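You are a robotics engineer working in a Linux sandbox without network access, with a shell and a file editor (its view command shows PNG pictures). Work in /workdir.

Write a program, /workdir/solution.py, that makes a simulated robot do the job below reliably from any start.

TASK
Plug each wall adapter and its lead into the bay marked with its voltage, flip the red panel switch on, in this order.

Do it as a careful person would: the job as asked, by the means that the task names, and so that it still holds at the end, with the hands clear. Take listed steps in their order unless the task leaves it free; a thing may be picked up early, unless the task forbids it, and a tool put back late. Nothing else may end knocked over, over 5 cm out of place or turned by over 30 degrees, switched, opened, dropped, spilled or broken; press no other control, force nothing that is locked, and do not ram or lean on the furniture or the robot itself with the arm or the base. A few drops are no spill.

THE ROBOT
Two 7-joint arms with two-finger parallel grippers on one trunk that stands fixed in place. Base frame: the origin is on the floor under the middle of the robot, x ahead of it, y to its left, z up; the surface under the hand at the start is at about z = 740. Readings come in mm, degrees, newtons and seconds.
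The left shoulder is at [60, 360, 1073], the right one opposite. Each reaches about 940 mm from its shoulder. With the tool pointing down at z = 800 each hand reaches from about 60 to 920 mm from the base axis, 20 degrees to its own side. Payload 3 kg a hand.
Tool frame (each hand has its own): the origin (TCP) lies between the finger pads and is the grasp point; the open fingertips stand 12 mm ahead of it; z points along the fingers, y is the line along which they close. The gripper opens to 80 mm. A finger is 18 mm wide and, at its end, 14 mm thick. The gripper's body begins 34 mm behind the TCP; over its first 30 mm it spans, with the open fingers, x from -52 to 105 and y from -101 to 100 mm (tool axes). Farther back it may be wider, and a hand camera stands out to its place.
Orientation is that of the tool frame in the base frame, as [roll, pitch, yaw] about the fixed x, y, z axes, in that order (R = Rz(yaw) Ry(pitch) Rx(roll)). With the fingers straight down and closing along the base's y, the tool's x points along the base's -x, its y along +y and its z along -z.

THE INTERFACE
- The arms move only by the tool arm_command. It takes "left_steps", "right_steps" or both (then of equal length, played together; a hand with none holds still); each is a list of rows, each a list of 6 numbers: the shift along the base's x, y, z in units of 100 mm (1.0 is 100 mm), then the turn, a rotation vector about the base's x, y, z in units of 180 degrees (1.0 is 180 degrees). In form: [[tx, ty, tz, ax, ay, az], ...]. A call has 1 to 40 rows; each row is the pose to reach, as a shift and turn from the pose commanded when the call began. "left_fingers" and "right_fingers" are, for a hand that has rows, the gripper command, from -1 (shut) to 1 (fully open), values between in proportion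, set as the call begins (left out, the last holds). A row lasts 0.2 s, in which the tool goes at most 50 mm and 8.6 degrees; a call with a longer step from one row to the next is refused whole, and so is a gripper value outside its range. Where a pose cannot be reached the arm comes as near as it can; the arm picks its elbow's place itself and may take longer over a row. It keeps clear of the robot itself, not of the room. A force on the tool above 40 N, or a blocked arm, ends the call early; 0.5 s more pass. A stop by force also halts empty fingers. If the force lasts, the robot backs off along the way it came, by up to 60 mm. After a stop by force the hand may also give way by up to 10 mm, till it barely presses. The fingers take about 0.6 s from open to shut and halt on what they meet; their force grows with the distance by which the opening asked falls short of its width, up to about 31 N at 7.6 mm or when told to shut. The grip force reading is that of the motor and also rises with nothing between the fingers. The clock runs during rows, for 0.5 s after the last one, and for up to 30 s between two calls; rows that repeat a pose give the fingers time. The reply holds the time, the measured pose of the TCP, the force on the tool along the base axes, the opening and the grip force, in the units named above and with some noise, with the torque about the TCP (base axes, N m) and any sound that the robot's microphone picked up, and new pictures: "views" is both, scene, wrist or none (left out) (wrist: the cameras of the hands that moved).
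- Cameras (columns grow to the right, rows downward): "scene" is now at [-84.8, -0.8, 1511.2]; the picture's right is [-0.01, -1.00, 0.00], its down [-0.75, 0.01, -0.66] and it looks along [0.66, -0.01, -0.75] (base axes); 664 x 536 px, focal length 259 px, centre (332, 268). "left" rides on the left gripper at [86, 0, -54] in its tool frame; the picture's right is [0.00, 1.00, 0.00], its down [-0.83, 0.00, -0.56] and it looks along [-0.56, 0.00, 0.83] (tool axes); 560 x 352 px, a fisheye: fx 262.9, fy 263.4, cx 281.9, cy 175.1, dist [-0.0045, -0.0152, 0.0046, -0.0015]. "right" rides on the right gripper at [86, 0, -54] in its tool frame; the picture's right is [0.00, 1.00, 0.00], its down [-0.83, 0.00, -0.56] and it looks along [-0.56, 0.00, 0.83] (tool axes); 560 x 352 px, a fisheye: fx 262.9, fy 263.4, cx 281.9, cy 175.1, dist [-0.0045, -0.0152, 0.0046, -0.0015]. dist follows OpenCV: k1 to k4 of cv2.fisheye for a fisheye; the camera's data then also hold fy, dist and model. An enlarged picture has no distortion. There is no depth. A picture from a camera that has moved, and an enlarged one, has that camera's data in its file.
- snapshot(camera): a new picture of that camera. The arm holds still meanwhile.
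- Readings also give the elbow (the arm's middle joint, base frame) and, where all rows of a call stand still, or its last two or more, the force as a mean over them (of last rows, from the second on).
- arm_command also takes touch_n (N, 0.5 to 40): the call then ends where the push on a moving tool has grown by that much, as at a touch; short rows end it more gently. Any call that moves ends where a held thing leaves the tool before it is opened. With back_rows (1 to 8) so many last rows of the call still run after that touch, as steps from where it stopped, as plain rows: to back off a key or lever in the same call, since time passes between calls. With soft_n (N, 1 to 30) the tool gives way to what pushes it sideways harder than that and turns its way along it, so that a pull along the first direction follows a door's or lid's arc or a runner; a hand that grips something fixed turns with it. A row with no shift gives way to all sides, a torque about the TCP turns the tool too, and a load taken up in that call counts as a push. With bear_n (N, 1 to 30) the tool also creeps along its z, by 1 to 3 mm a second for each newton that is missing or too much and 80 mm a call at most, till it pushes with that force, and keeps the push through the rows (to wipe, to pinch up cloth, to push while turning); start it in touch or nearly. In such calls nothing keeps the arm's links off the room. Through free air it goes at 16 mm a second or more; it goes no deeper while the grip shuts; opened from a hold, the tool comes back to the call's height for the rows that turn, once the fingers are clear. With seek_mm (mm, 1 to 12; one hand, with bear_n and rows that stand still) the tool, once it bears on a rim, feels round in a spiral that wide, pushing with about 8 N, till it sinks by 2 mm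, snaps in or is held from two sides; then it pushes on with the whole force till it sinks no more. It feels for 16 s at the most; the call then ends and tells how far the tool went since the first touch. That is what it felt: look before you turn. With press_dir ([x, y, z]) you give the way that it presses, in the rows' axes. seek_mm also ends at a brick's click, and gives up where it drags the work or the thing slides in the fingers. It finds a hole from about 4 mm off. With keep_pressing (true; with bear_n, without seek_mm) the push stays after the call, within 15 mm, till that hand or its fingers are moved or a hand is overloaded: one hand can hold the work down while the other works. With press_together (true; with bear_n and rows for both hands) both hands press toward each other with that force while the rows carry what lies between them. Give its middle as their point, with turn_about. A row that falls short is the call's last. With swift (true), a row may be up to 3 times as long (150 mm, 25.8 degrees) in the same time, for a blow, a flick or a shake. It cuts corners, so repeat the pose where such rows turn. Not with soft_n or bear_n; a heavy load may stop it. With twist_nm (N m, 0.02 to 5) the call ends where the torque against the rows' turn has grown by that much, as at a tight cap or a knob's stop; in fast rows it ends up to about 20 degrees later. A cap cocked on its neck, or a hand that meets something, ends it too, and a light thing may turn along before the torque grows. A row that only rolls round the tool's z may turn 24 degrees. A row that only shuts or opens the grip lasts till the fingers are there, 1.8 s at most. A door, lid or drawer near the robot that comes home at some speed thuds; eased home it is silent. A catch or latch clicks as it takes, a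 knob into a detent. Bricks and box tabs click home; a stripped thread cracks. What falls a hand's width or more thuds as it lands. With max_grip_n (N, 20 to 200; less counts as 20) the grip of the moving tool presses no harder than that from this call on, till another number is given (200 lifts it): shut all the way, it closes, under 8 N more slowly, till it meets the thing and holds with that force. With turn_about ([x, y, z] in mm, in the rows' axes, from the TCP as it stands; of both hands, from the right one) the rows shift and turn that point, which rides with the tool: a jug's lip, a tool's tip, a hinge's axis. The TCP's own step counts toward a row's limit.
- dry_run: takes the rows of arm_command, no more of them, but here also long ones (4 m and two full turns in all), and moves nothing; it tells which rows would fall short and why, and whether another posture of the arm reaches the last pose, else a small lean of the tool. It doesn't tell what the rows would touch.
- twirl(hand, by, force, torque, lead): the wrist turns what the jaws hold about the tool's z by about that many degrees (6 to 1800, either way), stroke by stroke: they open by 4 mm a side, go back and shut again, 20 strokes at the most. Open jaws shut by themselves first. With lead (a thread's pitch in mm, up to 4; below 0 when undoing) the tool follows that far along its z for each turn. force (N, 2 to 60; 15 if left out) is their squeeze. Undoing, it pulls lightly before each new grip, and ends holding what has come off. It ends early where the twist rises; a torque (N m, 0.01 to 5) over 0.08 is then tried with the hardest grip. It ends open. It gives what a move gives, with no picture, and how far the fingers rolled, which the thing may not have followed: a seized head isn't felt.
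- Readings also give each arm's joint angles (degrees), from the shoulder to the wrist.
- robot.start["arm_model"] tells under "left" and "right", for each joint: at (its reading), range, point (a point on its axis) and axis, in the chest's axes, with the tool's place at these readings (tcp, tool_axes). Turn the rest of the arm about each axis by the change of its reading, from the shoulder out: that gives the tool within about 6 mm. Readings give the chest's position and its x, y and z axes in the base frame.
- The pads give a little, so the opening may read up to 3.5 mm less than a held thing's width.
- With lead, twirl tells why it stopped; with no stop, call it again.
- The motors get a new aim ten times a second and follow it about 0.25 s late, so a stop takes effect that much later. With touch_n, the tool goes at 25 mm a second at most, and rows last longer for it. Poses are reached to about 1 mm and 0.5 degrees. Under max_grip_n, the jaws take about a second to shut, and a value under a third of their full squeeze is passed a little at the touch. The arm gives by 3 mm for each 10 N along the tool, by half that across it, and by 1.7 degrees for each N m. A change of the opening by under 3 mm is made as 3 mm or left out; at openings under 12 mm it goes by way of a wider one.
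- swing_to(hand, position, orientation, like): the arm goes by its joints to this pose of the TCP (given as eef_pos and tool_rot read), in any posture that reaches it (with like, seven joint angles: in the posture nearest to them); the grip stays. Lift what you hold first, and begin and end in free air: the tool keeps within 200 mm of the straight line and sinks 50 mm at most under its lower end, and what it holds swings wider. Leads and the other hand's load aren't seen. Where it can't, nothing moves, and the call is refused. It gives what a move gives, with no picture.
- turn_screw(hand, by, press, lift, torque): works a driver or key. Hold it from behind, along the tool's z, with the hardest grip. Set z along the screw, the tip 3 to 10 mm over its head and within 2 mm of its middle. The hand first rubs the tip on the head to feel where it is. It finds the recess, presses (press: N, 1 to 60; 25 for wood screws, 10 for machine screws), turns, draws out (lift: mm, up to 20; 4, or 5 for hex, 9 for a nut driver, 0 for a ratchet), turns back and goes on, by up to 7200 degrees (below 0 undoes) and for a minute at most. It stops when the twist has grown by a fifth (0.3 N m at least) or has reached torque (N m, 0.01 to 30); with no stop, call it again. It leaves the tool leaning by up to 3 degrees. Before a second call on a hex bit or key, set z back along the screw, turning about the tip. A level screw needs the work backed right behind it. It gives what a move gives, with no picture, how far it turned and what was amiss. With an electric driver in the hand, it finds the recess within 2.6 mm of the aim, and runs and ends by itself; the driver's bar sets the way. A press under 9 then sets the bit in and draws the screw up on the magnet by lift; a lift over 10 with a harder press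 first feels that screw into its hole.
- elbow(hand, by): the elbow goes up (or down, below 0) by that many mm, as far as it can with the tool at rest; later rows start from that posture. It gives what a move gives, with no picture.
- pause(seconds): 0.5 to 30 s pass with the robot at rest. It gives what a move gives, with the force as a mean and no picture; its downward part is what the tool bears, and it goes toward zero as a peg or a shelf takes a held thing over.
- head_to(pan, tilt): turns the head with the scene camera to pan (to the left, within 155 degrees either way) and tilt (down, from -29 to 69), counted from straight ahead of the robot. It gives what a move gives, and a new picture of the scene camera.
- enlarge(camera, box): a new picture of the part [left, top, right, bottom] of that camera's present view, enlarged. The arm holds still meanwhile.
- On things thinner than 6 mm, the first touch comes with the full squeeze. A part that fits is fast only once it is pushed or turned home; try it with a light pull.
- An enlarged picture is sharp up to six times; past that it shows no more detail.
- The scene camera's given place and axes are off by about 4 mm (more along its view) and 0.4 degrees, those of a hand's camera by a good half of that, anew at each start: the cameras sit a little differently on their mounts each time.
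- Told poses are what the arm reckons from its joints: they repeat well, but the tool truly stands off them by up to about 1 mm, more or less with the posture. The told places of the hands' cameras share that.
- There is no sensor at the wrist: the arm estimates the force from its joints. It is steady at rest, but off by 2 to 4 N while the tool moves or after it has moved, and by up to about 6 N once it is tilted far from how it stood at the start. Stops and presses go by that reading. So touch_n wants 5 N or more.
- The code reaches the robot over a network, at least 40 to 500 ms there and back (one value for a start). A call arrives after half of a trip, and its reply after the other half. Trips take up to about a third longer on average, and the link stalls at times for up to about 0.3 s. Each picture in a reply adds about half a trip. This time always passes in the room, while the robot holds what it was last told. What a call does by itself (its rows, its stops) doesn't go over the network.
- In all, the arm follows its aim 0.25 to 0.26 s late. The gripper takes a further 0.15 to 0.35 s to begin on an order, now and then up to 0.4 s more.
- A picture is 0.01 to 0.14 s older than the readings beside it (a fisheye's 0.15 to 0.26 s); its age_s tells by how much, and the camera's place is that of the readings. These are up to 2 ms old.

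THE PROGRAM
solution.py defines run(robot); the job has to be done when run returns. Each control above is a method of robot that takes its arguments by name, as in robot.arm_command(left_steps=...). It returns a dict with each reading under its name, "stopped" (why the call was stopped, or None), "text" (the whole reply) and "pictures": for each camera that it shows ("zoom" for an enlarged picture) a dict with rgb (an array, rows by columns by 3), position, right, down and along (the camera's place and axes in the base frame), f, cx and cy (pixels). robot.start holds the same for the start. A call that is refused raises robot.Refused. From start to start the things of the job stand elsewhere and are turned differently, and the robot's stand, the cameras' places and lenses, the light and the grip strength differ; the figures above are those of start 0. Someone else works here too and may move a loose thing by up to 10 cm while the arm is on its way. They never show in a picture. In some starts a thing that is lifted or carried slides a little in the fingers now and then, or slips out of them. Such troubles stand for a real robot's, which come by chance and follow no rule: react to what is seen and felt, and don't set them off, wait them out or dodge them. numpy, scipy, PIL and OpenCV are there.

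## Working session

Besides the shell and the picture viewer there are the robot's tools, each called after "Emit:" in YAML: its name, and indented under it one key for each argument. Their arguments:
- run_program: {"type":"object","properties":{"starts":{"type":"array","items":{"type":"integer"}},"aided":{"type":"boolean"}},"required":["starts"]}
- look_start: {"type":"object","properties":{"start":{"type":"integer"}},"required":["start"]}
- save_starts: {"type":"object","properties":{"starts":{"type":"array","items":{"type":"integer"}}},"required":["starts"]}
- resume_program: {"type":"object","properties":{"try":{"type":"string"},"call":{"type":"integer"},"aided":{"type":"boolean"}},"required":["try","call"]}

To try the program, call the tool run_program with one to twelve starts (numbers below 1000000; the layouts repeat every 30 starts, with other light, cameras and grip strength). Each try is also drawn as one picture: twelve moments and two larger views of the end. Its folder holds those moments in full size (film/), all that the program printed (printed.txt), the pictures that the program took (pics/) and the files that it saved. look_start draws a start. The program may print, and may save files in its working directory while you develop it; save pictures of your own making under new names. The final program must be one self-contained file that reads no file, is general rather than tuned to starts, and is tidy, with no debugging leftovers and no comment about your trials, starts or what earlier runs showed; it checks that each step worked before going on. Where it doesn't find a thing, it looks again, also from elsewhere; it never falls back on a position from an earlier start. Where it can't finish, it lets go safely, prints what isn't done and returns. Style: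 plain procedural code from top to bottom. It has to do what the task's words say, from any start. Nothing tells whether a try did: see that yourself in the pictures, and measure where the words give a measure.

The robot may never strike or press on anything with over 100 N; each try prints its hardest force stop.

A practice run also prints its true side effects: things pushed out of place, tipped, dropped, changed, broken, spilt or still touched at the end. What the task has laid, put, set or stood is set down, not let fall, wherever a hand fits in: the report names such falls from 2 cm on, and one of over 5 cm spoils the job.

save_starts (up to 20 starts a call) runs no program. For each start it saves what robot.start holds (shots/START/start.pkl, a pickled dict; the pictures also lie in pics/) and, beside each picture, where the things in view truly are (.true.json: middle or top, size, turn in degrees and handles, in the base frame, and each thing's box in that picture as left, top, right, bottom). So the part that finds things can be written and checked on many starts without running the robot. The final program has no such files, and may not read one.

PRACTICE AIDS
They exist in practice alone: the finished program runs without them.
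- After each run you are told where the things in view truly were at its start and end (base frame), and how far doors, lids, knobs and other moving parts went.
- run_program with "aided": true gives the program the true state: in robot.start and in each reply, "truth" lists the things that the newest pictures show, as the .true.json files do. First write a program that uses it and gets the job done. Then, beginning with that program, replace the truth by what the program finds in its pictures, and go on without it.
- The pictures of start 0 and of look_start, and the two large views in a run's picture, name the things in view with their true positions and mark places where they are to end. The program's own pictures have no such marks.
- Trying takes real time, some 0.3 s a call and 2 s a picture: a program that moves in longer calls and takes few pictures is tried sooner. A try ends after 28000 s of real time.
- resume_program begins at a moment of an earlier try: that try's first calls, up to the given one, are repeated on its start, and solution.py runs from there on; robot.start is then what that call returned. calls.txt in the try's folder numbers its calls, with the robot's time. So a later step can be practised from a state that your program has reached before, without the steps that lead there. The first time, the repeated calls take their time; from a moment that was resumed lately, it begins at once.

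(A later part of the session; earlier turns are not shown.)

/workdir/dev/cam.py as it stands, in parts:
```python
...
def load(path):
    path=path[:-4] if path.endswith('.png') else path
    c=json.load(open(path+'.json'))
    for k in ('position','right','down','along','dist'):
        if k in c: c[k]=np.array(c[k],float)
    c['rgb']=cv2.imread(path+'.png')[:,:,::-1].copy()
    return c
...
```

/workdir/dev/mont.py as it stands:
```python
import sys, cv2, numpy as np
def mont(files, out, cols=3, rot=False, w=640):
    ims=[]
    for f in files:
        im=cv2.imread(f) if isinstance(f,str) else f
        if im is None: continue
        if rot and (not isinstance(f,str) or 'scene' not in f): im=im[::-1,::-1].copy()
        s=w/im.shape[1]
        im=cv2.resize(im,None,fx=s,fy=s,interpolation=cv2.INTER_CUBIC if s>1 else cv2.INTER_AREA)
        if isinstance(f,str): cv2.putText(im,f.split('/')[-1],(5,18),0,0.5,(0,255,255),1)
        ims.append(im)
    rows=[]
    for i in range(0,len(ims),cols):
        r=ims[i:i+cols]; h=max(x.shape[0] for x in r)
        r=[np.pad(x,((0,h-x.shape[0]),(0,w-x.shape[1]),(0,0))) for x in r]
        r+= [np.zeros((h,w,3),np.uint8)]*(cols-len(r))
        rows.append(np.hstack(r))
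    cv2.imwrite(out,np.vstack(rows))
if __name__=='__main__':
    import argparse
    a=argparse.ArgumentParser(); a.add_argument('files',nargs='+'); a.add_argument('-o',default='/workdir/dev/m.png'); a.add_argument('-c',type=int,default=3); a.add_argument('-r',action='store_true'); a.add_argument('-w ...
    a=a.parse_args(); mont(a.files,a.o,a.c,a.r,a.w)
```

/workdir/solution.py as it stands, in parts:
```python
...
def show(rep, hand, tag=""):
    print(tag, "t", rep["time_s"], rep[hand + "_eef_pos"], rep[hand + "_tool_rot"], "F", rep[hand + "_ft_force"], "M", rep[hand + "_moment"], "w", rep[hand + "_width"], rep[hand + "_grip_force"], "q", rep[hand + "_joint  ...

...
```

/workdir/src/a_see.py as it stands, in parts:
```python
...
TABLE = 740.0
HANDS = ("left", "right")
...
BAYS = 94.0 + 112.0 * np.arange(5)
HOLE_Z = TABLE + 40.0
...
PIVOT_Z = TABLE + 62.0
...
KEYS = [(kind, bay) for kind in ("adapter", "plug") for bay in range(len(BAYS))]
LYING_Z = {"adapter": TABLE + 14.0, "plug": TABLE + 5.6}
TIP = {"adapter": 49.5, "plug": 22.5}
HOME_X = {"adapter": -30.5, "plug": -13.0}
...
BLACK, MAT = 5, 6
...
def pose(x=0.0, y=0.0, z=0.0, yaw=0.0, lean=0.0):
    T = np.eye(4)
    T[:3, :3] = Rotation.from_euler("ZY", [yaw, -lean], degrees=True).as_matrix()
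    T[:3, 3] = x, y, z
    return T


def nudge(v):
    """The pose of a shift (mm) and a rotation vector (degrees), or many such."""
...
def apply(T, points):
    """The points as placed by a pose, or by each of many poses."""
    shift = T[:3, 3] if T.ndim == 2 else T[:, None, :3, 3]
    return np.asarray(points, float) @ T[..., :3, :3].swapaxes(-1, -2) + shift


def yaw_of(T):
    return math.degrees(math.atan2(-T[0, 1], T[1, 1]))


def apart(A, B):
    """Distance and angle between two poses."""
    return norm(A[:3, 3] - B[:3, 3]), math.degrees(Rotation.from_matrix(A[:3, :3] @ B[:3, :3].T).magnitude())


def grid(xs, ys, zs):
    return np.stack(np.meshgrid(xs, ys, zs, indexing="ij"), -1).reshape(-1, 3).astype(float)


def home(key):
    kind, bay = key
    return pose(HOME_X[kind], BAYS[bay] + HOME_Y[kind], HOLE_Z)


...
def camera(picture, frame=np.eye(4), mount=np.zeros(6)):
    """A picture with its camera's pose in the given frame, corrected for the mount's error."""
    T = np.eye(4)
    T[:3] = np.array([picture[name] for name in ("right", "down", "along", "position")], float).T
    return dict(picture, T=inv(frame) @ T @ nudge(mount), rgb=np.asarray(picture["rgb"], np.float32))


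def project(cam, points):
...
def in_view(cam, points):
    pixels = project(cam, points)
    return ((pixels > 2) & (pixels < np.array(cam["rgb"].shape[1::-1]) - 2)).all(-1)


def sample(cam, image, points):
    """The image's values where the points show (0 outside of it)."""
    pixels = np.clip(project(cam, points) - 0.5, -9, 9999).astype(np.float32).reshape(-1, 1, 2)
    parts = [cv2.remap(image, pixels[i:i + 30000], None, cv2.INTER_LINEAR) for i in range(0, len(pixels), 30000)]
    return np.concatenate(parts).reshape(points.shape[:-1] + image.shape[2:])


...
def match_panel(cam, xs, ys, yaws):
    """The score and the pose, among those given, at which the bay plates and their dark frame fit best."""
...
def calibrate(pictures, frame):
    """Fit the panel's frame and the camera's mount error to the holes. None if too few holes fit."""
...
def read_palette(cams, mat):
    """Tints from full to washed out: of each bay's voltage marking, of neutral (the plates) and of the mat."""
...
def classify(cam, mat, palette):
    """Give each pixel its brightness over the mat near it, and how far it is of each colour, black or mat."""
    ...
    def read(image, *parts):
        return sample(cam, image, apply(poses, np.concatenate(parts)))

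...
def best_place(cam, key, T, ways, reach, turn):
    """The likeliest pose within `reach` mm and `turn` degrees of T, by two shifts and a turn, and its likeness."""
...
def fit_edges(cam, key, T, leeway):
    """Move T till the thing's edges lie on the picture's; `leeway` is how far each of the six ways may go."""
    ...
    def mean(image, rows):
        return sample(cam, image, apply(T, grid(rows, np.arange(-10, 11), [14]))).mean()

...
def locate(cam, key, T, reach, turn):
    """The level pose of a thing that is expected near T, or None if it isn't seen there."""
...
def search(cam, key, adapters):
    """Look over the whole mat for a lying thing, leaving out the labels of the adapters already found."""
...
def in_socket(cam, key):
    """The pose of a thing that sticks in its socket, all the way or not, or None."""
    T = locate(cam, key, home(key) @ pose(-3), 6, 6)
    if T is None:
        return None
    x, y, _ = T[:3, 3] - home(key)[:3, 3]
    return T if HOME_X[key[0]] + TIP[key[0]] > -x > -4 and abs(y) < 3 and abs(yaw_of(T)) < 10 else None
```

```bash
cd /workdir/src && cat > b_plan.py <<'E'


# ---------------------------------------------------------------- planning

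# Grips, best first: how far behind the thing's middle the TCP goes, and how far the hand leans
GRIPS = {"adapter": [(back, lean) for lean in (30, 38, 46) for back in (10, 17, 3, 23)],
         "plug": [(back, lean) for lean in (25, 33, 41) for back in (5.5, 3, 8)]}
OPENING = {"adapter": 56.0, "plug": 20.0}
WIDTH = {"adapter": 41.8, "plug": 9.7}
TIPS_Z = {"adapter": TABLE + 3.5, "plug": TABLE + 0.3}
LANE_X = -150.0

# What stands fixed, as boxes (x from, x to, y from, y to, top): panel, switch, the tables beside the mat
FIXED = [(0, 250, -40, 610, TABLE + 124), (-38, 0, -7, 7, TABLE + 80),
         (-600, 300, -900, -125, TABLE + 70), (-600, 300, 700, 1500, TABLE + 45)]
# The things as such boxes, in their own frames
SHAPE = {"adapter": [(-36, 30.5, -21, 21, 14), (-49.5, 49.5, -12, 12, 4)], "plug": [(-22.5, 22.5, -6, 6, 6)]}


def hand_points(opening):
    """Points on the underside of a hand: fingers, body and camera."""
    def pair(ys):
        return np.r_[opening / 2 + np.array(ys), -opening / 2 - np.array(ys)]

    across = np.arange(-100, 101, 8)
    return np.concatenate([
        grid([-9, 0, 9], pair([0, 7, 14]), [-12, -3, 6]), grid([-10, 0, 10], pair([0, 10, 21]), [14]),
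        grid([-11, 0, 11], pair([0, 14, 27]), [22]), grid([-22, -11, 0, 11, 22], across, [34]),
        grid([-27, 27], across, [45]), grid([-32, 32], across, [60, 80, 100]),
        grid([-52, -40], [-18, 0, 18], [47, 65, 83]),
        *(grid([x], [-14, 0, 14], [z]) for x, z in ((97, 49), (85, 55), (74, 61), (104, 60), (111, 70), (50, 78)))])


def body_points(kind):
    """Points on the underside of a thing."""
    if kind == "plug":
        return grid(np.arange(-22, 23, 4), [-6, 6], [-5.5])
    return np.r_[grid(np.linspace(-36, 30, 12), np.linspace(-21, 21, 7), [-14]), grid([-49, -42, 40, 49], [-12, 0, 12], [-4])]


def gap(points, boxes):
    """The least distance from the points to boxes that reach down to the table."""
    boxes = np.array(boxes, float)[:, None]
    x = np.maximum(boxes[..., 0] - points[:, 0], points[:, 0] - boxes[..., 1])
    y = np.maximum(boxes[..., 2] - points[:, 1], points[:, 1] - boxes[..., 3])
    return norm(np.maximum([x, y, points[:, 2] - boxes[..., 4]], 0), axis=0).min()


def touched(points, things, but, margin):
    """The keys of the things that the points come too near to, with "fixed" for what can't be moved."""
    hit = {key for key, T in things.items() if key != but and gap(apply(inv(T), points), SHAPE[key[0]]) < margin}
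    return hit | ({"fixed"} if gap(points, FIXED) < margin else set())


def grip_of(kind, back, lean):
    """The hand's pose in the frame of the thing that it holds."""
    drop = 12 * math.cos(math.radians(lean)) + 9 * math.sin(math.radians(lean))
    return pose(-back, 0, TIPS_Z[kind] + drop - LYING_Z[kind], 0, lean)


def in_the_way(key, T, grip, things, margin=3.0):
    """What the open hand would meet on taking the thing at T with this grip."""
    return touched(apply(T @ grip, hand_points(OPENING[key[0]])), things, key, margin)


def free_grips(key, T, things, margin=3.0):
    grips = (grip_of(key[0], *choice) for choice in GRIPS[key[0]])
    return (grip for grip in grips if not in_the_way(key, T, grip, things, margin))


def can_take(key, T, things, margin=3.0):
    return next(free_grips(key, T, things, margin), None) is not None


def blockers(world, key):
    """The fewest loose things that keep the hand from this one, or None if moving things doesn't help."""
    options = [in_the_way(key, world["things"][key], grip_of(key[0], *choice), world["things"])
               for choice in GRIPS[key[0]]]
    return min((hit for hit in options if not hit & (world["plugged"] | {"fixed"})), key=len, default=None)


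def must_move_first(world, key):
    """The loose things that have to make way before this one can go into its socket."""
    kind, bay = key
    things = world["things"]
    grip = grip_of(kind, *GRIPS[kind][0])
    first = set()
    for T in (home(key), home(key) @ pose(-TIP[kind] - HOME_X[kind] - 6)):
        first |= touched(apply(T, body_points(kind)), things, key, 4) | in_the_way(key, T, grip, things, 1)
    if kind == "adapter":
        for other, T in things.items():
            turns = (-45, 0, 45) if other == ("plug", bay) else (-12, 12)
            if other != key and other not in world["plugged"] and not all(
                    any(key not in in_the_way(other, T @ pose(yaw=turn), g, {key: home(key)}, 6)
                        for g in (grip_of(other[0], *choice) for choice in GRIPS[other[0]]))
                    for turn in turns):
                first.add(other)
    return first - world["plugged"] - {"fixed"}


def next_job(world):
    """What to take next and whether it goes into its socket (else it makes way), or None if nothing can be done."""
    things = world["things"]
    jobs = []
    for bay in range(len(BAYS)):
        key = next((key for key in (("adapter", bay), ("plug", bay)) if key not in world["plugged"]), None)
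        if key not in things:
            continue
        first = must_move_first(world, key)
        for other in first or [key]:
            near = blockers(world, other)
            if near is None:
                continue
            cost = len(first | near) + 2 * (key[0] == "adapter") + 0.1 * (things[key][1, 3] > home(key)[1, 3] + 30)
            cost -= 1.5 * (bay == world["bay"])
            for taken in near or [other]:
                if blockers(world, taken) == set() and world["failures"].get(taken, 0) < 6:
                    jobs.append((cost + world["failures"].get(taken, 0), bay, taken, taken == key))
    if not jobs:
        return None
    _, world["bay"], key, plug_in = min(jobs)
    return key, plug_in


def lead_cover(world, points):
    """The share of these points of the table that the last survey shows under leads."""
    cam = max(world["survey"], key=lambda cam: in_view(cam, points).sum())
    return sample(cam, cam["classes"][BLACK], points).mean()


def free_spot(world, key, grip):
    """A place on the mat where the thing is in nobody's way and can be taken again."""
    kind, bay = key
    things = {k: T for k, T in world["things"].items() if k != key}
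    now = world["things"].get(key, home(key))[:3, 3]
    wish = [LANE_X - 10, now[1] if kind == "adapter" else max(min(now[1], home(key)[1, 3]), now[1] - 0)]
    spots = grid(LANE_X - np.arange(0, 101, 10), np.arange(-20, 625, 8), [LYING_Z[kind]])
    distance = norm(spots[:, :2] - wish, axis=1)
    under = grid(np.arange(-TIP[kind], TIP[kind], 3), np.arange(-1, 1.01, 0.1) * (OPENING[kind] / 2 + 16), [TABLE + 2 - LYING_Z[kind]])
    options = []
    for i in np.argsort(distance):
        T = pose(*spots[i])
        if touched(apply(T, body_points(kind)), things, key, 24) or in_the_way(key, T, grip, things, 6):
            continue
        options.append((distance[i] + 300 * lead_cover(world, apply(T, under)), T))
        if len(options) == 40:
            break
    return min(options, key=lambda option: option[0])[1] if options else None
E
cat > c_act.py <<'E'


# ---------------------------------------------------------------- moving and looking

TOOL_TO_HAND = np.diag([1.0, -1.0, -1.0, 1.0])
SIDE = {"left": 1, "right": -1}
MIDDLE_Y = 290.0
TRAVEL_Z = TABLE + 125.0
LIFT = 37.0


class Trouble(Exception):
    """A step didn't work."""


def told_pose(world, hand):
    """The hand's pose in the base frame, from the last readings."""
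    T = pose(*world["reply"][hand + "_eef_pos"])
    T[:3, :3] = Rotation.from_euler("xyz", world["reply"][hand + "_tool_rot"], degrees=True).as_matrix()
    return T @ TOOL_TO_HAND


def where(world, hand):
    return inv(world[hand]["frame"]) @ told_pose(world, hand)


def raised(T, z):
    return pose(z=z - T[2, 3]) @ T


def rows_to(world, hand, goals, step):
    start = last = told_pose(world, hand)
    rows = []
    for goal in goals:
        goal = world[hand]["frame"] @ goal
        distance, angle = apart(goal, last)
        count = max(1, math.ceil(distance / step), math.ceil(angle / 7.5))
        turn = Rotation.from_matrix(goal[:3, :3] @ last[:3, :3].T).as_rotvec()
        for share in np.arange(1, count + 1) / count:
            shift = last[:3, 3] + share * (goal[:3, 3] - last[:3, 3]) - start[:3, 3]
            turned = Rotation.from_rotvec(share * turn) * Rotation.from_matrix(last[:3, :3] @ start[:3, :3].T)
            rows.append([*map(float, shift / 100), *map(float, turned.as_rotvec() / math.pi)])
        last = goal
    return rows


def move(robot, world, hand, *goals, step=40.0, opening=None, **guards):
    """Take the hand through the goals on straight lines. Without a guard, it has to arrive."""
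    rows = rows_to(world, hand, goals, step)
    if len(rows) > 40 and len(goals) > 1:
        move(robot, world, hand, goals[0], step=step, opening=opening, **guards)
        return move(robot, world, hand, *goals[1:], step=step, **guards)
    fingers = {} if opening is None else {hand + "_fingers": opening / 40.0 - 1}
    reply = world["reply"] = robot.arm_command(**{hand + "_steps": rows}, **fingers, **guards)
    distance, angle = apart(where(world, hand), goals[-1])
    if reply["stopped"] and "left the tool" in reply["stopped"]:
        raise Trouble("it slipped out of the fingers")
    if not guards and (reply["stopped"] or distance > 8 or angle > 4):
        raise Trouble(f"the {hand} hand ended {distance:.0f} mm and {angle:.0f} degrees off: {reply['stopped']}")
    return reply


def settle(robot, world, hand, goal):
    """Make up for what the arm has fallen short by."""
    for _ in range(2):
        distance, angle = apart(where(world, hand), goal)
        if distance > 0.5 or angle > 0.4:
            move(robot, world, hand, goal)


def set_fingers(robot, world, hand, opening):
    """Open or shut the fingers where the hand stands, and tell how wide they are then."""
    world["reply"] = robot.arm_command(**{hand + "_steps": [[0.0] * 6], hand + "_fingers": opening / 40.0 - 1})
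    return world["reply"][hand + "_width"]


def travel(robot, world, hand, goal, opening=None):
    """Take the empty hand to the goal over the top of everything."""
    now = where(world, hand)
    move(robot, world, hand, raised(now, max(now[2, 3], TRAVEL_Z)), raised(goal, max(goal[2, 3], TRAVEL_Z)), goal,
         opening=opening)


def park(robot, world, hand):
    """Take the hand up and aside, out of the scene camera's way."""
    travel(robot, world, hand, pose(-100, MIDDLE_Y + 370 * SIDE[hand], TABLE + 310, 0, 25))


def enlarge(robot, world, name, points):
    """An enlarged picture of these points, from the scene camera or from a hand's."""
    view = dict(world[name]["view"])
    carrier = told_pose(world, name) if name in HANDS else np.eye(4)
    view["T"] = inv(world[name]["frame"]) @ carrier @ view["T"] @ nudge(world[name]["mount"])
    size = np.array(view["rgb"].shape[1::-1])
    pixels = np.clip(project(view, points), 0, size)
    half = np.maximum(np.ptp(pixels, axis=0) / 2, 45)
    middle = np.clip((pixels.min(0) + pixels.max(0)) / 2, half, size - half)
    box = [int(round(edge)) for edge in (*(middle - half), *(middle + half))]
    return robot.enlarge(camera=name, box=box)["pictures"]["zoom"]


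def look(robot, world, name, points):
    """The same, with its camera in the panel's frame and its pixels classified."""
    cam = camera(enlarge(robot, world, name, points), world[name]["frame"], world[name]["mount"])
    return classify(cam, world[name]["mat"], world["palette"])


def look_at(robot, world, hand, key, T, margin):
    half = TIP[key[0]] * np.array([0.8, 0.5]) + margin
    return look(robot, world, hand, apply(T, grid([-half[0], half[0]], [-half[1], half[1]], [0, 14])))


def half_of_table(side):
    """The corners of the left or right half of the mat and of the panel's face."""
    ys = MIDDLE_Y + side * np.array([-45, 390])
    return np.r_[grid([-350], ys, [TABLE]), grid([0], ys, [TABLE + 124])]


# ---------------------------------------------------------------- getting one's bearings

def find_panel(robot, world):
    """Find the panel with the scene camera and read the bays' colours; turn the head if it doesn't show."""
    picture = robot.start["pictures"]["scene"]
    for turn in (None, (0, 45), (25, 45), (-25, 45), (0, 30), (0, 60)):
        if turn:
            world["reply"] = robot.head_to(pan=turn[0], tilt=turn[1])
            picture = world["reply"]["pictures"]["scene"]
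        score, frame = match_panel(camera(picture), np.arange(400, 950, 8), np.arange(-750, 250, 5), range(-18, 19, 3))
        if score < 0.65:
            continue
        world["scene"] = {"view": camera(picture), "frame": frame, "mount": np.zeros(6)}
        pictures = [enlarge(robot, world, "scene", half_of_table(side)) for side in (1, -1)]
        found = calibrate(pictures, frame)
        if found:
            world["scene"].update(found)
            world["palette"] = read_palette([camera(p, found["frame"], found["mount"]) for p in pictures], found["mat"])
            return
    raise Trouble("the panel wasn't found")


def prepare_hand(robot, world, hand):
    """Turn the hand round, camera toward the panel. Views from before and after tell how the camera sits."""
    view = camera(robot.start["pictures"][hand], told_pose({"reply": robot.start}, hand))
    world[hand] = {"view": view, "frame": world["scene"]["frame"], "mount": np.zeros(6)}
    side = SIDE[hand]
    for y in MIDDLE_Y + side * np.array([150, 90, 200]):
        holes = grid([0], y + np.array([-150, 0, 150]), HOLE_Z + np.array([-25, 30]))
        turning = [pose(-130, y, TABLE + 210, side * yaw) for yaw in (10, 90, 170)]
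        if abs(yaw_of(where(world, hand))) < 90:
            travel(robot, world, hand, turning[0])
            move(robot, world, hand, *turning[1:])
        travel(robot, world, hand, pose(-110, y, TABLE + 140, 180, -20))
        pictures = [enlarge(robot, world, hand, holes)]
        move(robot, world, hand, *turning[:0:-1])
        move(robot, world, hand, pose(-160, y, TABLE + 110, 0, 45))
        pictures.append(enlarge(robot, world, hand, holes))
        found = calibrate(pictures, world[hand]["frame"])
        if found:
            world[hand].update(found)
            return park(robot, world, hand)
    raise Trouble(f"the {hand} hand's camera didn't find the sockets")


def take_stock(world, cams):
    """Add what the pictures show of the things that aren't found yet: first in their sockets, then on the mat."""
    things = world["things"]
    for key in KEYS:
        if key in things:
            continue
        T = in_socket(max(cams, key=lambda cam: in_view(cam, apply(home(key), grid([-50, 20], [-30, 30], [0]))).sum()), key)
        if T is None:
            adapters = [T for (kind, _), T in things.items() if kind == "adapter"]
            (score, T), cam = max(((search(cam, key, adapters), cam) for cam in cams), key=lambda found: found[0][0])
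            T = locate(cam, key, T, 2.5, 6) if score > 0.4 else None
        elif T[0, 3] > HOME_X[key[0]] - 2:
            world["plugged"].add(key)
        if T is not None:
            things[key] = T


def survey(robot, world):
    """Find all things anew with the scene camera, and those that it misses with the hands' cameras."""
    world["things"], world["plugged"] = {}, set()
    world["survey"] = [look(robot, world, "scene", half_of_table(side)) for side in (1, -1)]
    take_stock(world, world["survey"])
    for hand, out in itertools.product(HANDS, (60, 250)):
        if len(world["things"]) < len(KEYS):
            y = MIDDLE_Y + SIDE[hand] * out
            travel(robot, world, hand, pose(-240, y, TABLE + 200, 0, 25), opening=80)
            take_stock(world, [look(robot, world, hand, grid([-300, 0], [y - 150, y + 150], [TABLE]))])
            park(robot, world, hand)


# ---------------------------------------------------------------- handling

def choose_hand(robot, world, key, plug_in):
    """The hand on whose side the job lies, unless the thing is turned too far for its wrist."""
    T = world["things"][key]
    y = (T[1, 3] + home(key)[1, 3]) / 2 if plug_in else T[1, 3]
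    left = apply(world["scene"]["frame"], [0, y, 0])[1] > 0
    if abs(yaw_of(T)) > 55:
        left = yaw_of(T) > 0
    return "left" if left else "right"


def choose_grip(world, key, cam=None):
    """The best free grip on a thing; with a close picture, one that keeps the fingertips off the leads."""
    kind = key[0]
    T = world["things"][key]
    options = []
    for rank, grip in enumerate(free_grips(key, T, world["things"])):
        cost = 0.01 * rank
        if cam:
            ys = np.arange(WIDTH[kind] / 2 + 4, OPENING[kind] / 2 + 15)
            under = grid(grip[0, 3] + np.arange(-10, 14), np.r_[ys, -ys], [TABLE + 2 - LYING_Z[kind]])
            cost += sample(cam, cam["classes"][BLACK], apply(T, under)).mean() * (kind == "plug")
        options.append((cost, grip))
    if not options:
        raise Trouble("there is no room for the hand")
    return min(options, key=lambda option: option[0])[1]


def take(robot, world, hand, key):
    """Look closely, grip the thing, and see how it sits: world["held"] is its pose in the hand's frame."""
    kind = key[0]
    things = world["things"]
    for _ in range(3):
        expected = things[key]
        travel(robot, world, hand, pose(z=62) @ expected @ choose_grip(world, key), opening=OPENING[kind])
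        cam = look_at(robot, world, hand, key, expected, 30)
        T = locate(cam, key, expected, 24, 32)
        if T is None:
            raise Trouble("it isn't where it was")
        things[key] = T
        distance, angle = apart(T, expected)
        if distance < 6 and angle < 10:
            break
    goal = T @ choose_grip(world, key, cam)
    move(robot, world, hand, pose(z=34) @ goal)
    move(robot, world, hand, goal, touch_n=9)
    if apart(where(world, hand), goal)[0] > 2.0:
        raise Trouble("the fingers met something on the way down")
    width = set_fingers(robot, world, hand, 0)
    if abs(width - WIDTH[kind]) > 1.0:
        raise Trouble(f"the fingers shut to {width} mm")
    T = locate(look_at(robot, world, hand, key, T, 4), key, T, 6, 8)
    if T is None:
        raise Trouble("it doesn't show between the fingers")
    world["held"] = inv(where(world, hand)) @ T


def check_hold(robot, world, hand, key):
    """See how the thing sits in the fingers now, as it may have slid."""
    now = where(world, hand)
    expected = now @ world["held"]
    cam = look_at(robot, world, hand, key, expected, 6)
    score, T = best_place(cam, key, expected, [0, 2, 4], 12, 24)
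    T = fit_edges(cam, key, T, [3, 0.3, 3, 0, 6, 0.5]) if score > 0.35 else None
    if T is None:
        raise Trouble("it doesn't show between the fingers")
    world["held"] = inv(now) @ T


def carry(robot, world, hand, goal):
    """Carry the held thing low over the others to above the goal, going sideways well clear of the sockets."""
    now = where(world, hand)
    end = raised(goal, max(goal[2, 3], now[2, 3] + LIFT) if now[2, 3] < TABLE + 30 else now[2, 3])
    start = raised(now, end[2, 3])
    path = [start, end]
    if abs(end[1, 3] - start[1, 3]) > 5 or apart(start, end)[1] > 5:
        path[1:1] = [pose(min(LANE_X - T[0, 3], 0)) @ T for T in (start, end)]
    move(robot, world, hand, *path, step=25)


def let_go(robot, world, hand, kind):
    """Open the fingers a little and lift them off."""
    set_fingers(robot, world, hand, OPENING[kind])
    world["held"] = None
    move(robot, world, hand, raised(where(world, hand), TRAVEL_Z), step=25)


def set_aside(robot, world, hand, key):
    """Set the held thing down on a free spot."""
    spot = free_spot(world, key, inv(world["held"]))
    if spot is None:
        raise Trouble("there is no free spot on the mat")
    goal = spot @ inv(world["held"])
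    carry(robot, world, hand, goal)
    move(robot, world, hand, pose(z=0.5) @ goal, touch_n=8)
    let_go(robot, world, hand, key[0])


def plug_in(robot, world, hand, key):
    """Push the held thing into its socket, feeling round for the holes if it doesn't slide in at once."""
    kind = key[0]
    length = TIP[kind] + HOME_X[kind]

    def hand_at(depth, y=0.0, z=0.0):
        return home(key) @ pose(depth - length, y, z) @ inv(world["held"])

    def depth():
        return (where(world, hand) @ world["held"])[0, 3] + TIP[kind]

    carry(robot, world, hand, hand_at(-25 if kind == "adapter" else -50))
    check_hold(robot, world, hand, key)
    move(robot, world, hand, raised(hand_at(-5), where(world, hand)[2, 3]), hand_at(-5), step=15)
    for y, z in ((0, 0), (0, 1.5), (0, -1.5), (1.5, 0), (-1.5, 0)):
        settle(robot, world, hand, hand_at(-5, y, z))
        move(robot, world, hand, hand_at(5.5, y, z), step=3, touch_n=14)
        if depth() > 2.7:
            break
    else:
        raise Trouble("it didn't find the socket")
    move(robot, world, hand, hand_at(length + (7 if kind == "adapter" else 4), y, z), step=4, touch_n=38)
    world["reply"] = robot.pause(seconds=0.5)
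    short = length - depth()
    move(robot, world, hand, pose(-3) @ where(world, hand), touch_n=38)
    let_go(robot, world, hand, kind)
    if short > 2:
        raise Trouble(f"it stopped {short:.1f} mm short")


def do_job(robot, world, key, goes_in):
    """Take one thing and plug it in or set it aside. Whatever happens, the hand ends empty and parked."""
    hand = choose_hand(robot, world, key, goes_in)
    world["held"] = None
    try:
        take(robot, world, hand, key)
        (plug_in if goes_in else set_aside)(robot, world, hand, key)
    except (Trouble, robot.Refused) as trouble:
        print(f"{name_of(key)}: {trouble}")
        world["failures"][key] = world["failures"].get(key, 0) + 1
        if world["held"] is not None and world["reply"][hand + "_width"] > WIDTH[key[0]] - 3:
            move(robot, world, hand, pose(-12) @ where(world, hand), touch_n=30)
            set_aside(robot, world, hand, key)
        else:
            let_go(robot, world, hand, key[0])
    park(robot, world, hand)


def name_of(key):
    return f"the {key[0]} for bay {key[1] + 1} from the switch"


# ---------------------------------------------------------------- the switch

def switch_cap(angle):
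    """The middle of the switch's red cap, with the lever raised by this angle."""
    return np.array([-27 * math.cos(math.radians(angle)), 0, PIVOT_Z + 27 * math.sin(math.radians(angle))])


def switch_is_on(robot, world):
    cam = look(robot, world, "scene", grid([-60, 0], [-60, 60], [TABLE, TABLE + 124]))
    off, on = (sample(cam, cam["rgb"], switch_cap(angle) + grid([0], [-2, 0, 2], [-2, 0, 2])).mean(0) + 10
               for angle in (-25, 25))
    return on[0] > 1.5 * on[1:].max() and off[0] < 1.5 * off[1:].max()


def flip_switch(robot, world):
    """Pinch the red cap and lift it along its arc."""
    hand = "right"
    arc = [pose(*switch_cap(angle), 0, 30) for angle in (-25, -12, 0, 12, 23)]
    travel(robot, world, hand, pose(z=35) @ arc[0], opening=26)
    move(robot, world, hand, arc[0], touch_n=9)
    if 7 < set_fingers(robot, world, hand, 0) < 14:
        move(robot, world, hand, *arc[1:], step=3, touch_n=25)
    set_fingers(robot, world, hand, 26)
    park(robot, world, hand)


# ---------------------------------------------------------------- the job

def run(robot):
    world = {"reply": robot.start, "plugged": set(), "failures": {}, "bay": None}
    switched = False
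    try:
        find_panel(robot, world)
        for hand in HANDS:
            prepare_hand(robot, world, hand)
        survey(robot, world)
        for _ in range(45):
            job = next_job(world)
            if job is None:
                break
            do_job(robot, world, *job)
            survey(robot, world)
        for _ in range(3):
            if len(world["plugged"]) == len(KEYS) and not switched:
                flip_switch(robot, world)
                switched = switch_is_on(robot, world)
    except (Trouble, robot.Refused) as trouble:
        print("Stopped:", trouble)
    for key in KEYS:
        if key not in world["plugged"]:
            print(f"Not done: {name_of(key)} isn't plugged in")
    print("Done: all is plugged in and the switch is on" if switched else "Not done: the switch isn't on")
E
cat > d_dbg.py <<'E'


# ---- development logging (not part of the final program)
import pickle, time, traceback
_LOG = open("log.txt", "w")
_W = {}
_NAMES = ['19', '15', '12', '9', '5']
def _k(key): return key[0][0].upper() + _NAMES[key[1]] if isinstance(key, tuple) else key
def _p(T):
    if T is None: return "None"
    e = Rotation.from_matrix(T[:3, :3]).as_euler("ZYX", degrees=True)
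    return "(%.1f %.1f %.1f y%.1f l%.1f r%.1f)" % (*T[:3, 3], e[0], -e[1], e[2])
def _log(*a):
    print(*a, file=_LOG, flush=True)
class _Robot:
    def __init__(self, r):
        self._r = r; self.start = r.start; self.Refused = r.Refused; self.n = 0
    def __getattr__(self, name):
        f = getattr(self._r, name)
        def call(**kw):
            self.n += 1
            try:
                rep = f(**kw)
            except self.Refused as e:
                _log(self.n, name, "REFUSED", e); raise
            extra = [l for l in rep.get("text", "").split("\n") if l and not l.startswith(("left", "right", "time", "chest", "head", "picture"))]
            hand = kw.get("hand") or ("left" if "left_steps" in kw else "right" if "right_steps" in kw else _W.get("hand"))
            _W["hand"] = hand
            if hand and hand + "_eef_pos" in rep and hand in _W["w"]:
                T = inv(_W["w"][hand]["frame"]) @ told_pose({"reply": rep}, hand)
                _log(" ", self.n, "t%.0f" % rep["time_s"], name[:3], hand[0], _p(T), "F", rep[hand + "_ft_force"], "w", rep[hand + "_width"], "q", [int(q) for q in rep[hand + "_joint angles"]], {k: v for k, v in kw.items() if "steps" not in k and k != "hand"} or "", extra or "")
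            else:
                _log(" ", self.n, name, {k: v for k, v in kw.items() if "steps" not in k}, extra if name == "dry_run" else "")
            if "truth" in rep: _W["truth"] = rep["truth"]
            return rep
        return call
def _wrap(name, after):
    f = globals()[name]
    def g(*a, **kw):
        r = f(*a, **kw)
        after(r, *a)
        return r
    globals()[name] = g
def _save(world):
    _W.setdefault("states", []).append((_W["robot"].n, {k: ({a: b for a, b in v.items()} if isinstance(v, dict) else set(v) if isinstance(v, set) else v) for k, v in world.items() if k not in ("survey", "reply", "left", "right", "scene")}))
    pickle.dump({"states": _W["states"], "cal": {n: {k: (dict(v, rgb=v["rgb"].astype(np.uint8)) if k == "view" else v) for k, v in world[n].items()} for n in ("left", "right", "scene")}}, open("states.pkl", "wb"))
def _sv(r, robot, world):
    _log("SURVEY", " ".join("%s%s(%.1f %.1f %.0f)" % (_k(k), "*" if k in world["plugged"] else "^" if T[2, 3] > 770 else "", T[0, 3], T[1, 3] - (home(k)[1, 3] if T[2, 3] > 770 else 0), yaw_of(T)) for k, T in world["things"].items()), "MISSING " + str([_k(k) for k in KEYS if k not in world["things"]]) if len(world["things"]) < 10 else "")
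    _save(world)
_wrap("survey", _sv)
_wrap("next_job", lambda r, world: _log("JOB", r and (_k(r[0]), r[1:]), "for", _NAMES[world["bay"]] if r else ""))
_wrap("calibrate", lambda r, *a: _log("CAL", r and (_p(r["frame"]), np.round(r["mount"], 2))))
_wrap("take", lambda r, robot, world, hand, key: _log("TAKEN", _k(key), _p(world["things"][key]), "grip", _p(inv(world["held"]))))
_wrap("check_hold", lambda r, robot, world, hand, key: _log("HOLD", _k(key), "grip", _p(inv(world["held"]))))
_wrap("free_spot", lambda r, *a: _log("SPOT", _p(r)))
_find_panel = find_panel
def find_panel(robot, world):
    _W["w"] = world
    return _find_panel(robot, world)
_print = print
def print(*a, **kw):
    if "file" not in kw: _print("!!", *a, file=_LOG, flush=True)
    _print(*a, **kw)
_run = run
def run(robot):
    _W["robot"] = _Robot(robot)
    try:
        _run(_W["robot"])
    except Exception:
        print(traceback.format_exc())
E
cat > /workdir/mk.sh <<'E'
#!/bin/sh
cd /workdir/src && cat a_see.py b_plan.py c_act.py > ../dev/prog.py && cat ../dev/prog.py ${1-d_dbg.py} > ../solution.py && python3 -c "import ast;ast.parse(open('/workdir/solution.py').read())"
E
chmod +x /workdir/mk.sh && /workdir/mk.sh && cd /workdir/dev && cat > t12.py <<'E'
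import json,time
from prog import *
names=['nineteen','fifteen','twelve','nine','five']; N=['19','15','12','9','5']
KN={'adapter':'wall adapter','plug':'barrel plug'}
import prog
prog.lead_cover=lambda w,p:0
for s in range(20):
    th={t['name']:t for t in json.load(open(f'/workdir/shots/{s}/pics/000_scene.true.json'))['things']}
    px,py,_=th['red panel switch']['pivot']
    w={'things':{},'plugged':set(),'failures':{},'bay':None}
    for k in KEYS:
        t=th[names[k[1]]+' volt '+KN[k[0]]]
        w['things'][k]=pose(t['centre'][0]-px,t['centre'][1]-py,LYING_Z[k[0]],t['yaw']+90)
    out=[];t0=time.time()
    for i in range(30):
        j=next_job(w)
        if j is None: break
        k,pi=j
        if pi: w['things'][k]=home(k); w['plugged'].add(k)
        else: w['things'][k]=free_spot(w,k,next(free_grips(k,w['things'][k],w['things'])))
        out.append((k[0][0].upper() if pi else k[0][0])+N[k[1]])
    print(s,len(w['plugged']),len(out),' '.join(out),round(time.time()-t0,1))
E
python3 t12.py
```

```text
0 8 10 A5 P5 a19 A12 P12 p19 A15 P15 A19 P19 0.8
1 10 16 a19 a12 p12 A15 P15 A12 P12 p19 A19 P19 a9 p9 A5 P5 A9 P9 1.4
2 4 6 a5 A12 P12 a19 A15 P15 0.9
3 10 14 a19 A15 P15 p19 A19 P19 A12 P12 a9 p9 A5 P5 A9 P9 1.2
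4 6 8 a19 A15 P15 p19 A19 P19 A12 P12 0.7
5 10 12 A9 P9 A5 P5 A12 a19 P12 p19 A15 P15 A19 P19 1.0
6 10 14 a9 A5 P5 a15 A19 P19 a12 A9 P9 p12 A15 P15 A12 P12 1.0
7 8 9 A15 P15 a9 A5 P5 A19 P19 A12 P12 1.0
8 6 8 a19 A15 P15 p19 A19 P19 A12 P12 0.6
9 6 10 a19 A15 P15 p19 A19 P19 a5 p5 A12 P12 1.2
10 10 12 A5 P5 A9 P9 a19 A15 P15 p19 A19 P19 A12 P12 0.9
11 3 30 A15 P15 A12 a19 a19 a19 a19 a19 a19 a19 a19 a19 a19 a19 a19 a19 a19 a19 a19 a19 a19 a19 a19 a19 a19 a19 a19 a19 a19 a19 4.7
12 7 9 A5 A9 P9 a19 A15 P15 p19 A19 P19 0.8
13 3 30 A15 P15 A12 a19 a19 a19 a19 a19 a19 a19 a19 a19 a19 a19 a19 a19 a19 a19 a19 a19 a19 a19 a19 a19 a19 a19 a19 a19 a19 a19 4.2
14 10 14 a19 A15 P15 p19 A19 P19 a9 p9 A5 P5 A9 P9 A12 P12 1.4
15 10 13 a19 A15 P15 A19 P19 A12 P12 a9 p9 A5 P5 A9 P9 1.0
16 10 14 a9 A5 P5 p9 A9 P9 a19 p19 A15 P15 A19 P19 A12 P12 1.1
17 3 30 A15 P15 A5 a12 a12 a12 a12 a12 a12 a12 a12 a12 a12 a12 a12 a12 a12 a12 a12 a12 a12 a12 a12 a12 a12 a12 a12 a12 a12 a12 3.7
18 6 7 A15 P15 A19 P19 a5 A12 P12 0.7
19 7 11 a19 p19 A15 A12 P12 a9 p9 A5 P5 A9 P9 1.0
```

```bash
cd /workdir/dev && cat >> t12.py <<'E'
    if len(w['plugged'])<10:
        K=lambda k: k if k=='fixed' else k[0][0].upper()+N[k[1]]
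        for k in KEYS:
            if k not in w['plugged']:
                T=w['things'][k]
                print('    ',K(k),np.round(T[:2,3]),round(yaw_of(T)),'first',[K(x) for x in must_move_first(w,k)],'way',[[K(x) for x in in_the_way(k,T,grip_of(k[0],*c),w['things'])] for c in GRIPS[k[0]][::(4 if k[0]=='adapter' else 3)]])
E
python3 t12.py | grep -v "^[0-9]* 10 " | cut -c1-170
```

```text
0 8 10 A5 P5 a19 A12 P12 p19 A15 P15 A19 P19 0.8
     A9 [-132.  599.] 0 first ['P9'] way [['fixed'], ['fixed'], ['fixed']]
     P9 [-114.  543.] 0 first [] way [['A9'], ['A9'], ['A9']]
2 4 6 a5 A12 P12 a19 A15 P15 0.9
     A19 [-160.  212.] 0 first ['P19'] way [[], [], []]
     A9 [-116.  605.] -21 first [] way [['fixed'], ['fixed'], ['fixed']]
     A5 [-160.  436.] 0 first ['A9'] way [[], [], []]
     P19 [-49. 156.] 6 first [] way [['A15', 'fixed'], ['A15', 'fixed'], ['A15']]
     P9 [-119.  546.] -21 first [] way [['A9'], ['A9'], ['A9']]
     P5 [-85. 380.] 1 first [] way [[], [], ['A5']]
4 6 8 a19 A15 P15 p19 A19 P19 A12 P12 0.7
     A9 [-118.  604.] -11 first ['P9'] way [['fixed'], ['fixed'], ['fixed']]
     A5 [-188.  451.] 0 first ['A9'] way [[], [], []]
     P9 [-111.  545.] -11 first [] way [['A9'], ['A9'], ['A5', 'A9']]
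     P5 [-170.  395.] 0 first [] way [['A5'], ['A5'], ['A5']]
7 8 9 A15 P15 a9 A5 P5 A19 P19 A12 P12 0.9
     A9 [-160.  572.] 0 first ['P9'] way [[], [], []]
     P9 [-60. 512.] -1 first [] way [['A5', 'fixed'], ['A5'], ['A5']]
8 6 8 a19 A15 P15 p19 A19 P19 A12 P12 0.6
     A9 [-112.  597.] -26 first [] way [['fixed'], ['fixed'], ['fixed']]
     A5 [-137.  439.] 15 first ['A9'] way [[], [], []]
     P9 [-121.  539.] -26 first [] way [['A9'], ['A9'], ['A9']]
     P5 [-105.  390.] 15 first [] way [['A5'], ['A5'], ['A5']]
9 6 10 a19 A15 P15 p19 A19 P19 a5 p5 A12 P12 1.1
     A9 [-94. 615.] -15 first ['P9'] way [['fixed'], ['fixed'], ['fixed']]
     A5 [-160.  436.] 0 first ['P9'] way [[], [], []]
     P9 [-92. 556.] -15 first [] way [['A9'], ['A9'], ['A9']]
     P5 [-240.  388.] 0 first [] way [[], [], []]
11 3 30 A15 P15 A12 a19 a19 a19 a19 a19 a19 a19 a19 a19 a19 a19 a19 a19 a19 a19 a19 a19 a19 a19 a19 a19 a19 a19 a19 a19 a19 a19 4.4
     A19 [-160.  228.] 0 first [] way [[], [], []]
     A9 [-76. 575.] -27 first ['P9'] way [[], [], ['fixed']]
     A5 [-157.  458.] -7 first ['P9', 'A9'] way [[], [], []]
     P19 [-132.  173.] -2 first [] way [['A19'], ['A19'], ['A19']]
     P12 [-142.  281.] -4 first [] way [['A19'], ['A19'], ['A19']]
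     P9 [-85. 517.] -27 first [] way [['A9'], ['A9'], ['A5', 'A9']]
     P5 [-146.  401.] -7 first [] way [['A5'], ['A5'], ['A5']]
12 7 9 A5 A9 P9 a19 A15 P15 p19 A19 P19 0.7
     A12 [-92. 339.] -4 first ['P12'] way [['P5'], ['P5'], ['P5']]
     P12 [-78. 282.] -4 first [] way [['A12'], ['A12'], ['A12']]
     P5 [-102.  387.] -3 first [] way [['A12'], ['A12'], ['A12']]
13 3 30 A15 P15 A12 a19 a19 a19 a19 a19 a19 a19 a19 a19 a19 a19 a19 a19 a19 a19 a19 a19 a19 a19 a19 a19 a19 a19 a19 a19 a19 a19 4.0
     A19 [-160.  228.] 0 first ['P19'] way [[], [], []]
     A9 [-129.  588.] -9 first ['P9'] way [[], ['fixed'], ['fixed']]
     A5 [-141.  445.] 11 first [] way [[], [], []]
     P19 [-135.  175.] 6 first [] way [['A19'], ['A19'], ['A19']]
     P12 [-130.  283.] 8 first [] way [['A19'], ['A19'], ['A19']]
     P9 [-120.  530.] -9 first [] way [['A9'], ['A9'], ['A5', 'A9']]
     P5 [-113.  394.] 11 first [] way [['A5'], ['A5'], ['A5']]
17 3 30 A15 P15 A5 a12 a12 a12 a12 a12 a12 a12 a12 a12 a12 a12 a12 a12 a12 a12 a12 a12 a12 a12 a12 a12 a12 a12 a12 a12 a12 a12 3.7
     A19 [-133.  212.] 20 first ['P19'] way [[], [], []]
     A12 [-160.  332.] 0 first ['P12'] way [[], [], []]
     A9 [-217.  555.] 5 first [] way [[], [], []]
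     P19 [-96. 166.] 20 first [] way [['A19'], ['A19'], ['A19']]
     P12 [-114.  279.] 4 first [] way [['A12'], ['A12'], ['A19', 'A12']]
     P9 [-195.  501.] 5 first [] way [['A9'], ['A9'], ['A9']]
     P5 [-114.  384.] -5 first [] way [['A12'], ['A12'], ['A12']]
18 6 7 A15 P15 A19 P19 a5 A12 P12 0.7
     A9 [-104.  616.] 16 first ['P9'] way [['fixed'], ['fixed'], ['fixed']]
     A5 [-160.  436.] 0 first ['P9'] way [[], [], []]
     P9 [-71. 567.] 16 first [] way [['A9'], ['A9'], ['A9']]
     P5 [-93. 391.] 18 first [] way [['A5'], ['A5'], ['A5']]
19 7 11 a19 p19 A15 A12 P12 a9 p9 A5 P5 A9 P9 1.0
     A19 [-160.  188.] 0 first ['P15'] way [[], [], []]
     P19 [-160.  124.] 0 first [] way [[], [], []]
     P15 [-42. -12.] 11 first [] way [['fixed'], ['fixed'], ['fixed']]
```

```bash
cd /workdir && ls runs/00[2-6]_start0/pics | tr '\n' ' ' | sed 's/[0-9]*_[a-z]*.json //g'
```

```text
runs/002_start0/pics: 000_left.png 000_right.png 000_scene.png 001_zoom.png 002_zoom.png 003_right.png 003_scene.png 004_right.png 004_scene.png 005_zoom.png 006_zoom.png 007_right.png 007_scene.png 008_zoom.png 009_right.png 009_scene.png 014_zoom.png 015_left.png 015_scene.png  runs/003_start0/pics: 000_left.png 000_right.png 000_scene.png 002_left.png 002_scene.png 003_zoom.png 004_zoom.png 006_zoom.png 007_zoom.png 012_right.png 017_right.png 022_right.png 027_right.png  runs/004_start0/pics: 000_left.png 000_right.png 000_scene.png 001_right.png 002_right.png 006_right.png 008_right.png 009_right.png 010_zoom.png 011_right.png 013_right.png 015_right.png 015_scene.png 016_right.png 016_scene.png 017_zoom.png 033_right.png 035_right.png 038_zoom.png  runs/005_start0/pics: 018_right.png 018_scene.png 034_right.png 038_right.png 039_right.png 040_right.png 042_right.png 043_zoom.png 044_right.png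 045_zoom.png 046_right.png 048_right.png 049_zoom.png 050_right.png 065_right.png 069_right.png 072_zoom.png  runs/006_start0/pics: 000_left.png 000_right.png 000_scene.png 004_right.png 006_right.png 008_zoom.png 009_right.png 015_right.png 017_zoom.png 018_right.png 034_right.png 038_right.png 039_right.png 041_right.png 042_right.png 056_right.png 058_zoom.png 
```

```bash
cd /workdir && python3 dev/mont.py runs/003_start0/pics/{002_left,003_zoom,004_zoom,006_zoom,007_zoom}.png runs/002_start0/pics/{005_zoom,006_zoom,008_zoom,014_zoom}.png -c 3 -w 600; cat runs/003_start0/printed.txt | cut -c1-260 | head -20
```

```text
STOPPED stopped in row 8 (right hand): the force on the tool changed by as much as was asked; the commanded pose now lies on the row's line, as far along as the tool got
lean 0 [642.6, -99.7, 804.6] [-179.9, -0.1, -179.9] [0.1, 3.0, -2.0] [-0.4, -0.2, 0.17]
STOPPED stopped in row 13 (right hand): the force on the tool changed by as much as was asked; the commanded pose now lies on the row's line, as far along as the tool got
lean 10 [651.6, -100.0, 805.4] [179.8, 10.2, 179.9] [-1.6, 1.4, -1.2] [-0.15, -0.26, 0.19]
STOPPED stopped in row 20 (right hand): the force on the tool changed by as much as was asked; the commanded pose now lies on the row's line, as far along as the tool got
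lean 20 [665.1, -100.1, 805.9] [180.0, 20.3, -180.0] [-2.5, -0.2, 3.0] [-0.02, -0.3, -0.01]
STOPPED stopped in row 25 (right hand): the force on the tool changed by as much as was asked; the commanded pose now lies on the row's line, as far along as the tool got
lean 30 [676.0, -100.3, 804.0] [180.0, 29.5, -179.9] [-0.7, 4.2, -1.6] [-0.49, -0.23, 0.14]
STOPPED stopped in row 21 (right hand): the force on the tool changed by as much as was asked; the commanded pose now lies on the row's line, as far along as the tool got
lean 0 [620.7, -124.8, 752.4] [-179.8, 0.1, -179.9] [0.9, 2.2, 1.4] [0.0, -0.05, 0.09]
STOPPED stopped in row 20 (right hand): the force on the tool changed by as much as was asked; the commanded pose now lies on the row's line, as far along as the tool got
lean 15 [619.8, -124.6, 754.5] [179.7, 15.1, -180.0] [0.5, 3.5, 0.7] [-0.48, -0.01, 0.13]
STOPPED stopped in row 20 (right hand): the force on the tool changed by as much as was asked; the commanded pose now lies on the row's line, as far along as the tool got
lean 20 [619.8, -125.7, 754.5] [180.0, 19.9, 179.6] [0.9, 2.7, 1.2] [-0.18, 0.16, 0.01]
STOPPED stopped in row 20 (right hand): the force on the tool changed by as much as was asked; the commanded pose now lies on the row's line, as far along as the tool got
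lean 25 [619.6, -124.7, 754.9] [-179.8, 24.9, -179.8] [-0.2, 3.1, -0.2] [-0.32, -0.11, -0.06]
STOPPED stopped in row 20 (right hand): the force on the tool changed by as much as was asked; the commanded pose now lies on the row's line, as far along as the tool got
lean 30 [620.2, -125.1, 755.2] [179.8, 30.0, -179.9] [-0.7, 2.9, 0.8] [-0.39, -0.02, 0.11]
STOPPED stopped in row 20 (right hand): the force on the tool changed by as much as was asked; the commanded pose now lies on the row's line, as far along as the tool got
lean 35 [619.8, -124.6, 755.3] [-179.8, 34.9, -180.0] [-0.6, 3.8, 1.6] [-0.38, 0.05, 0.04]
```

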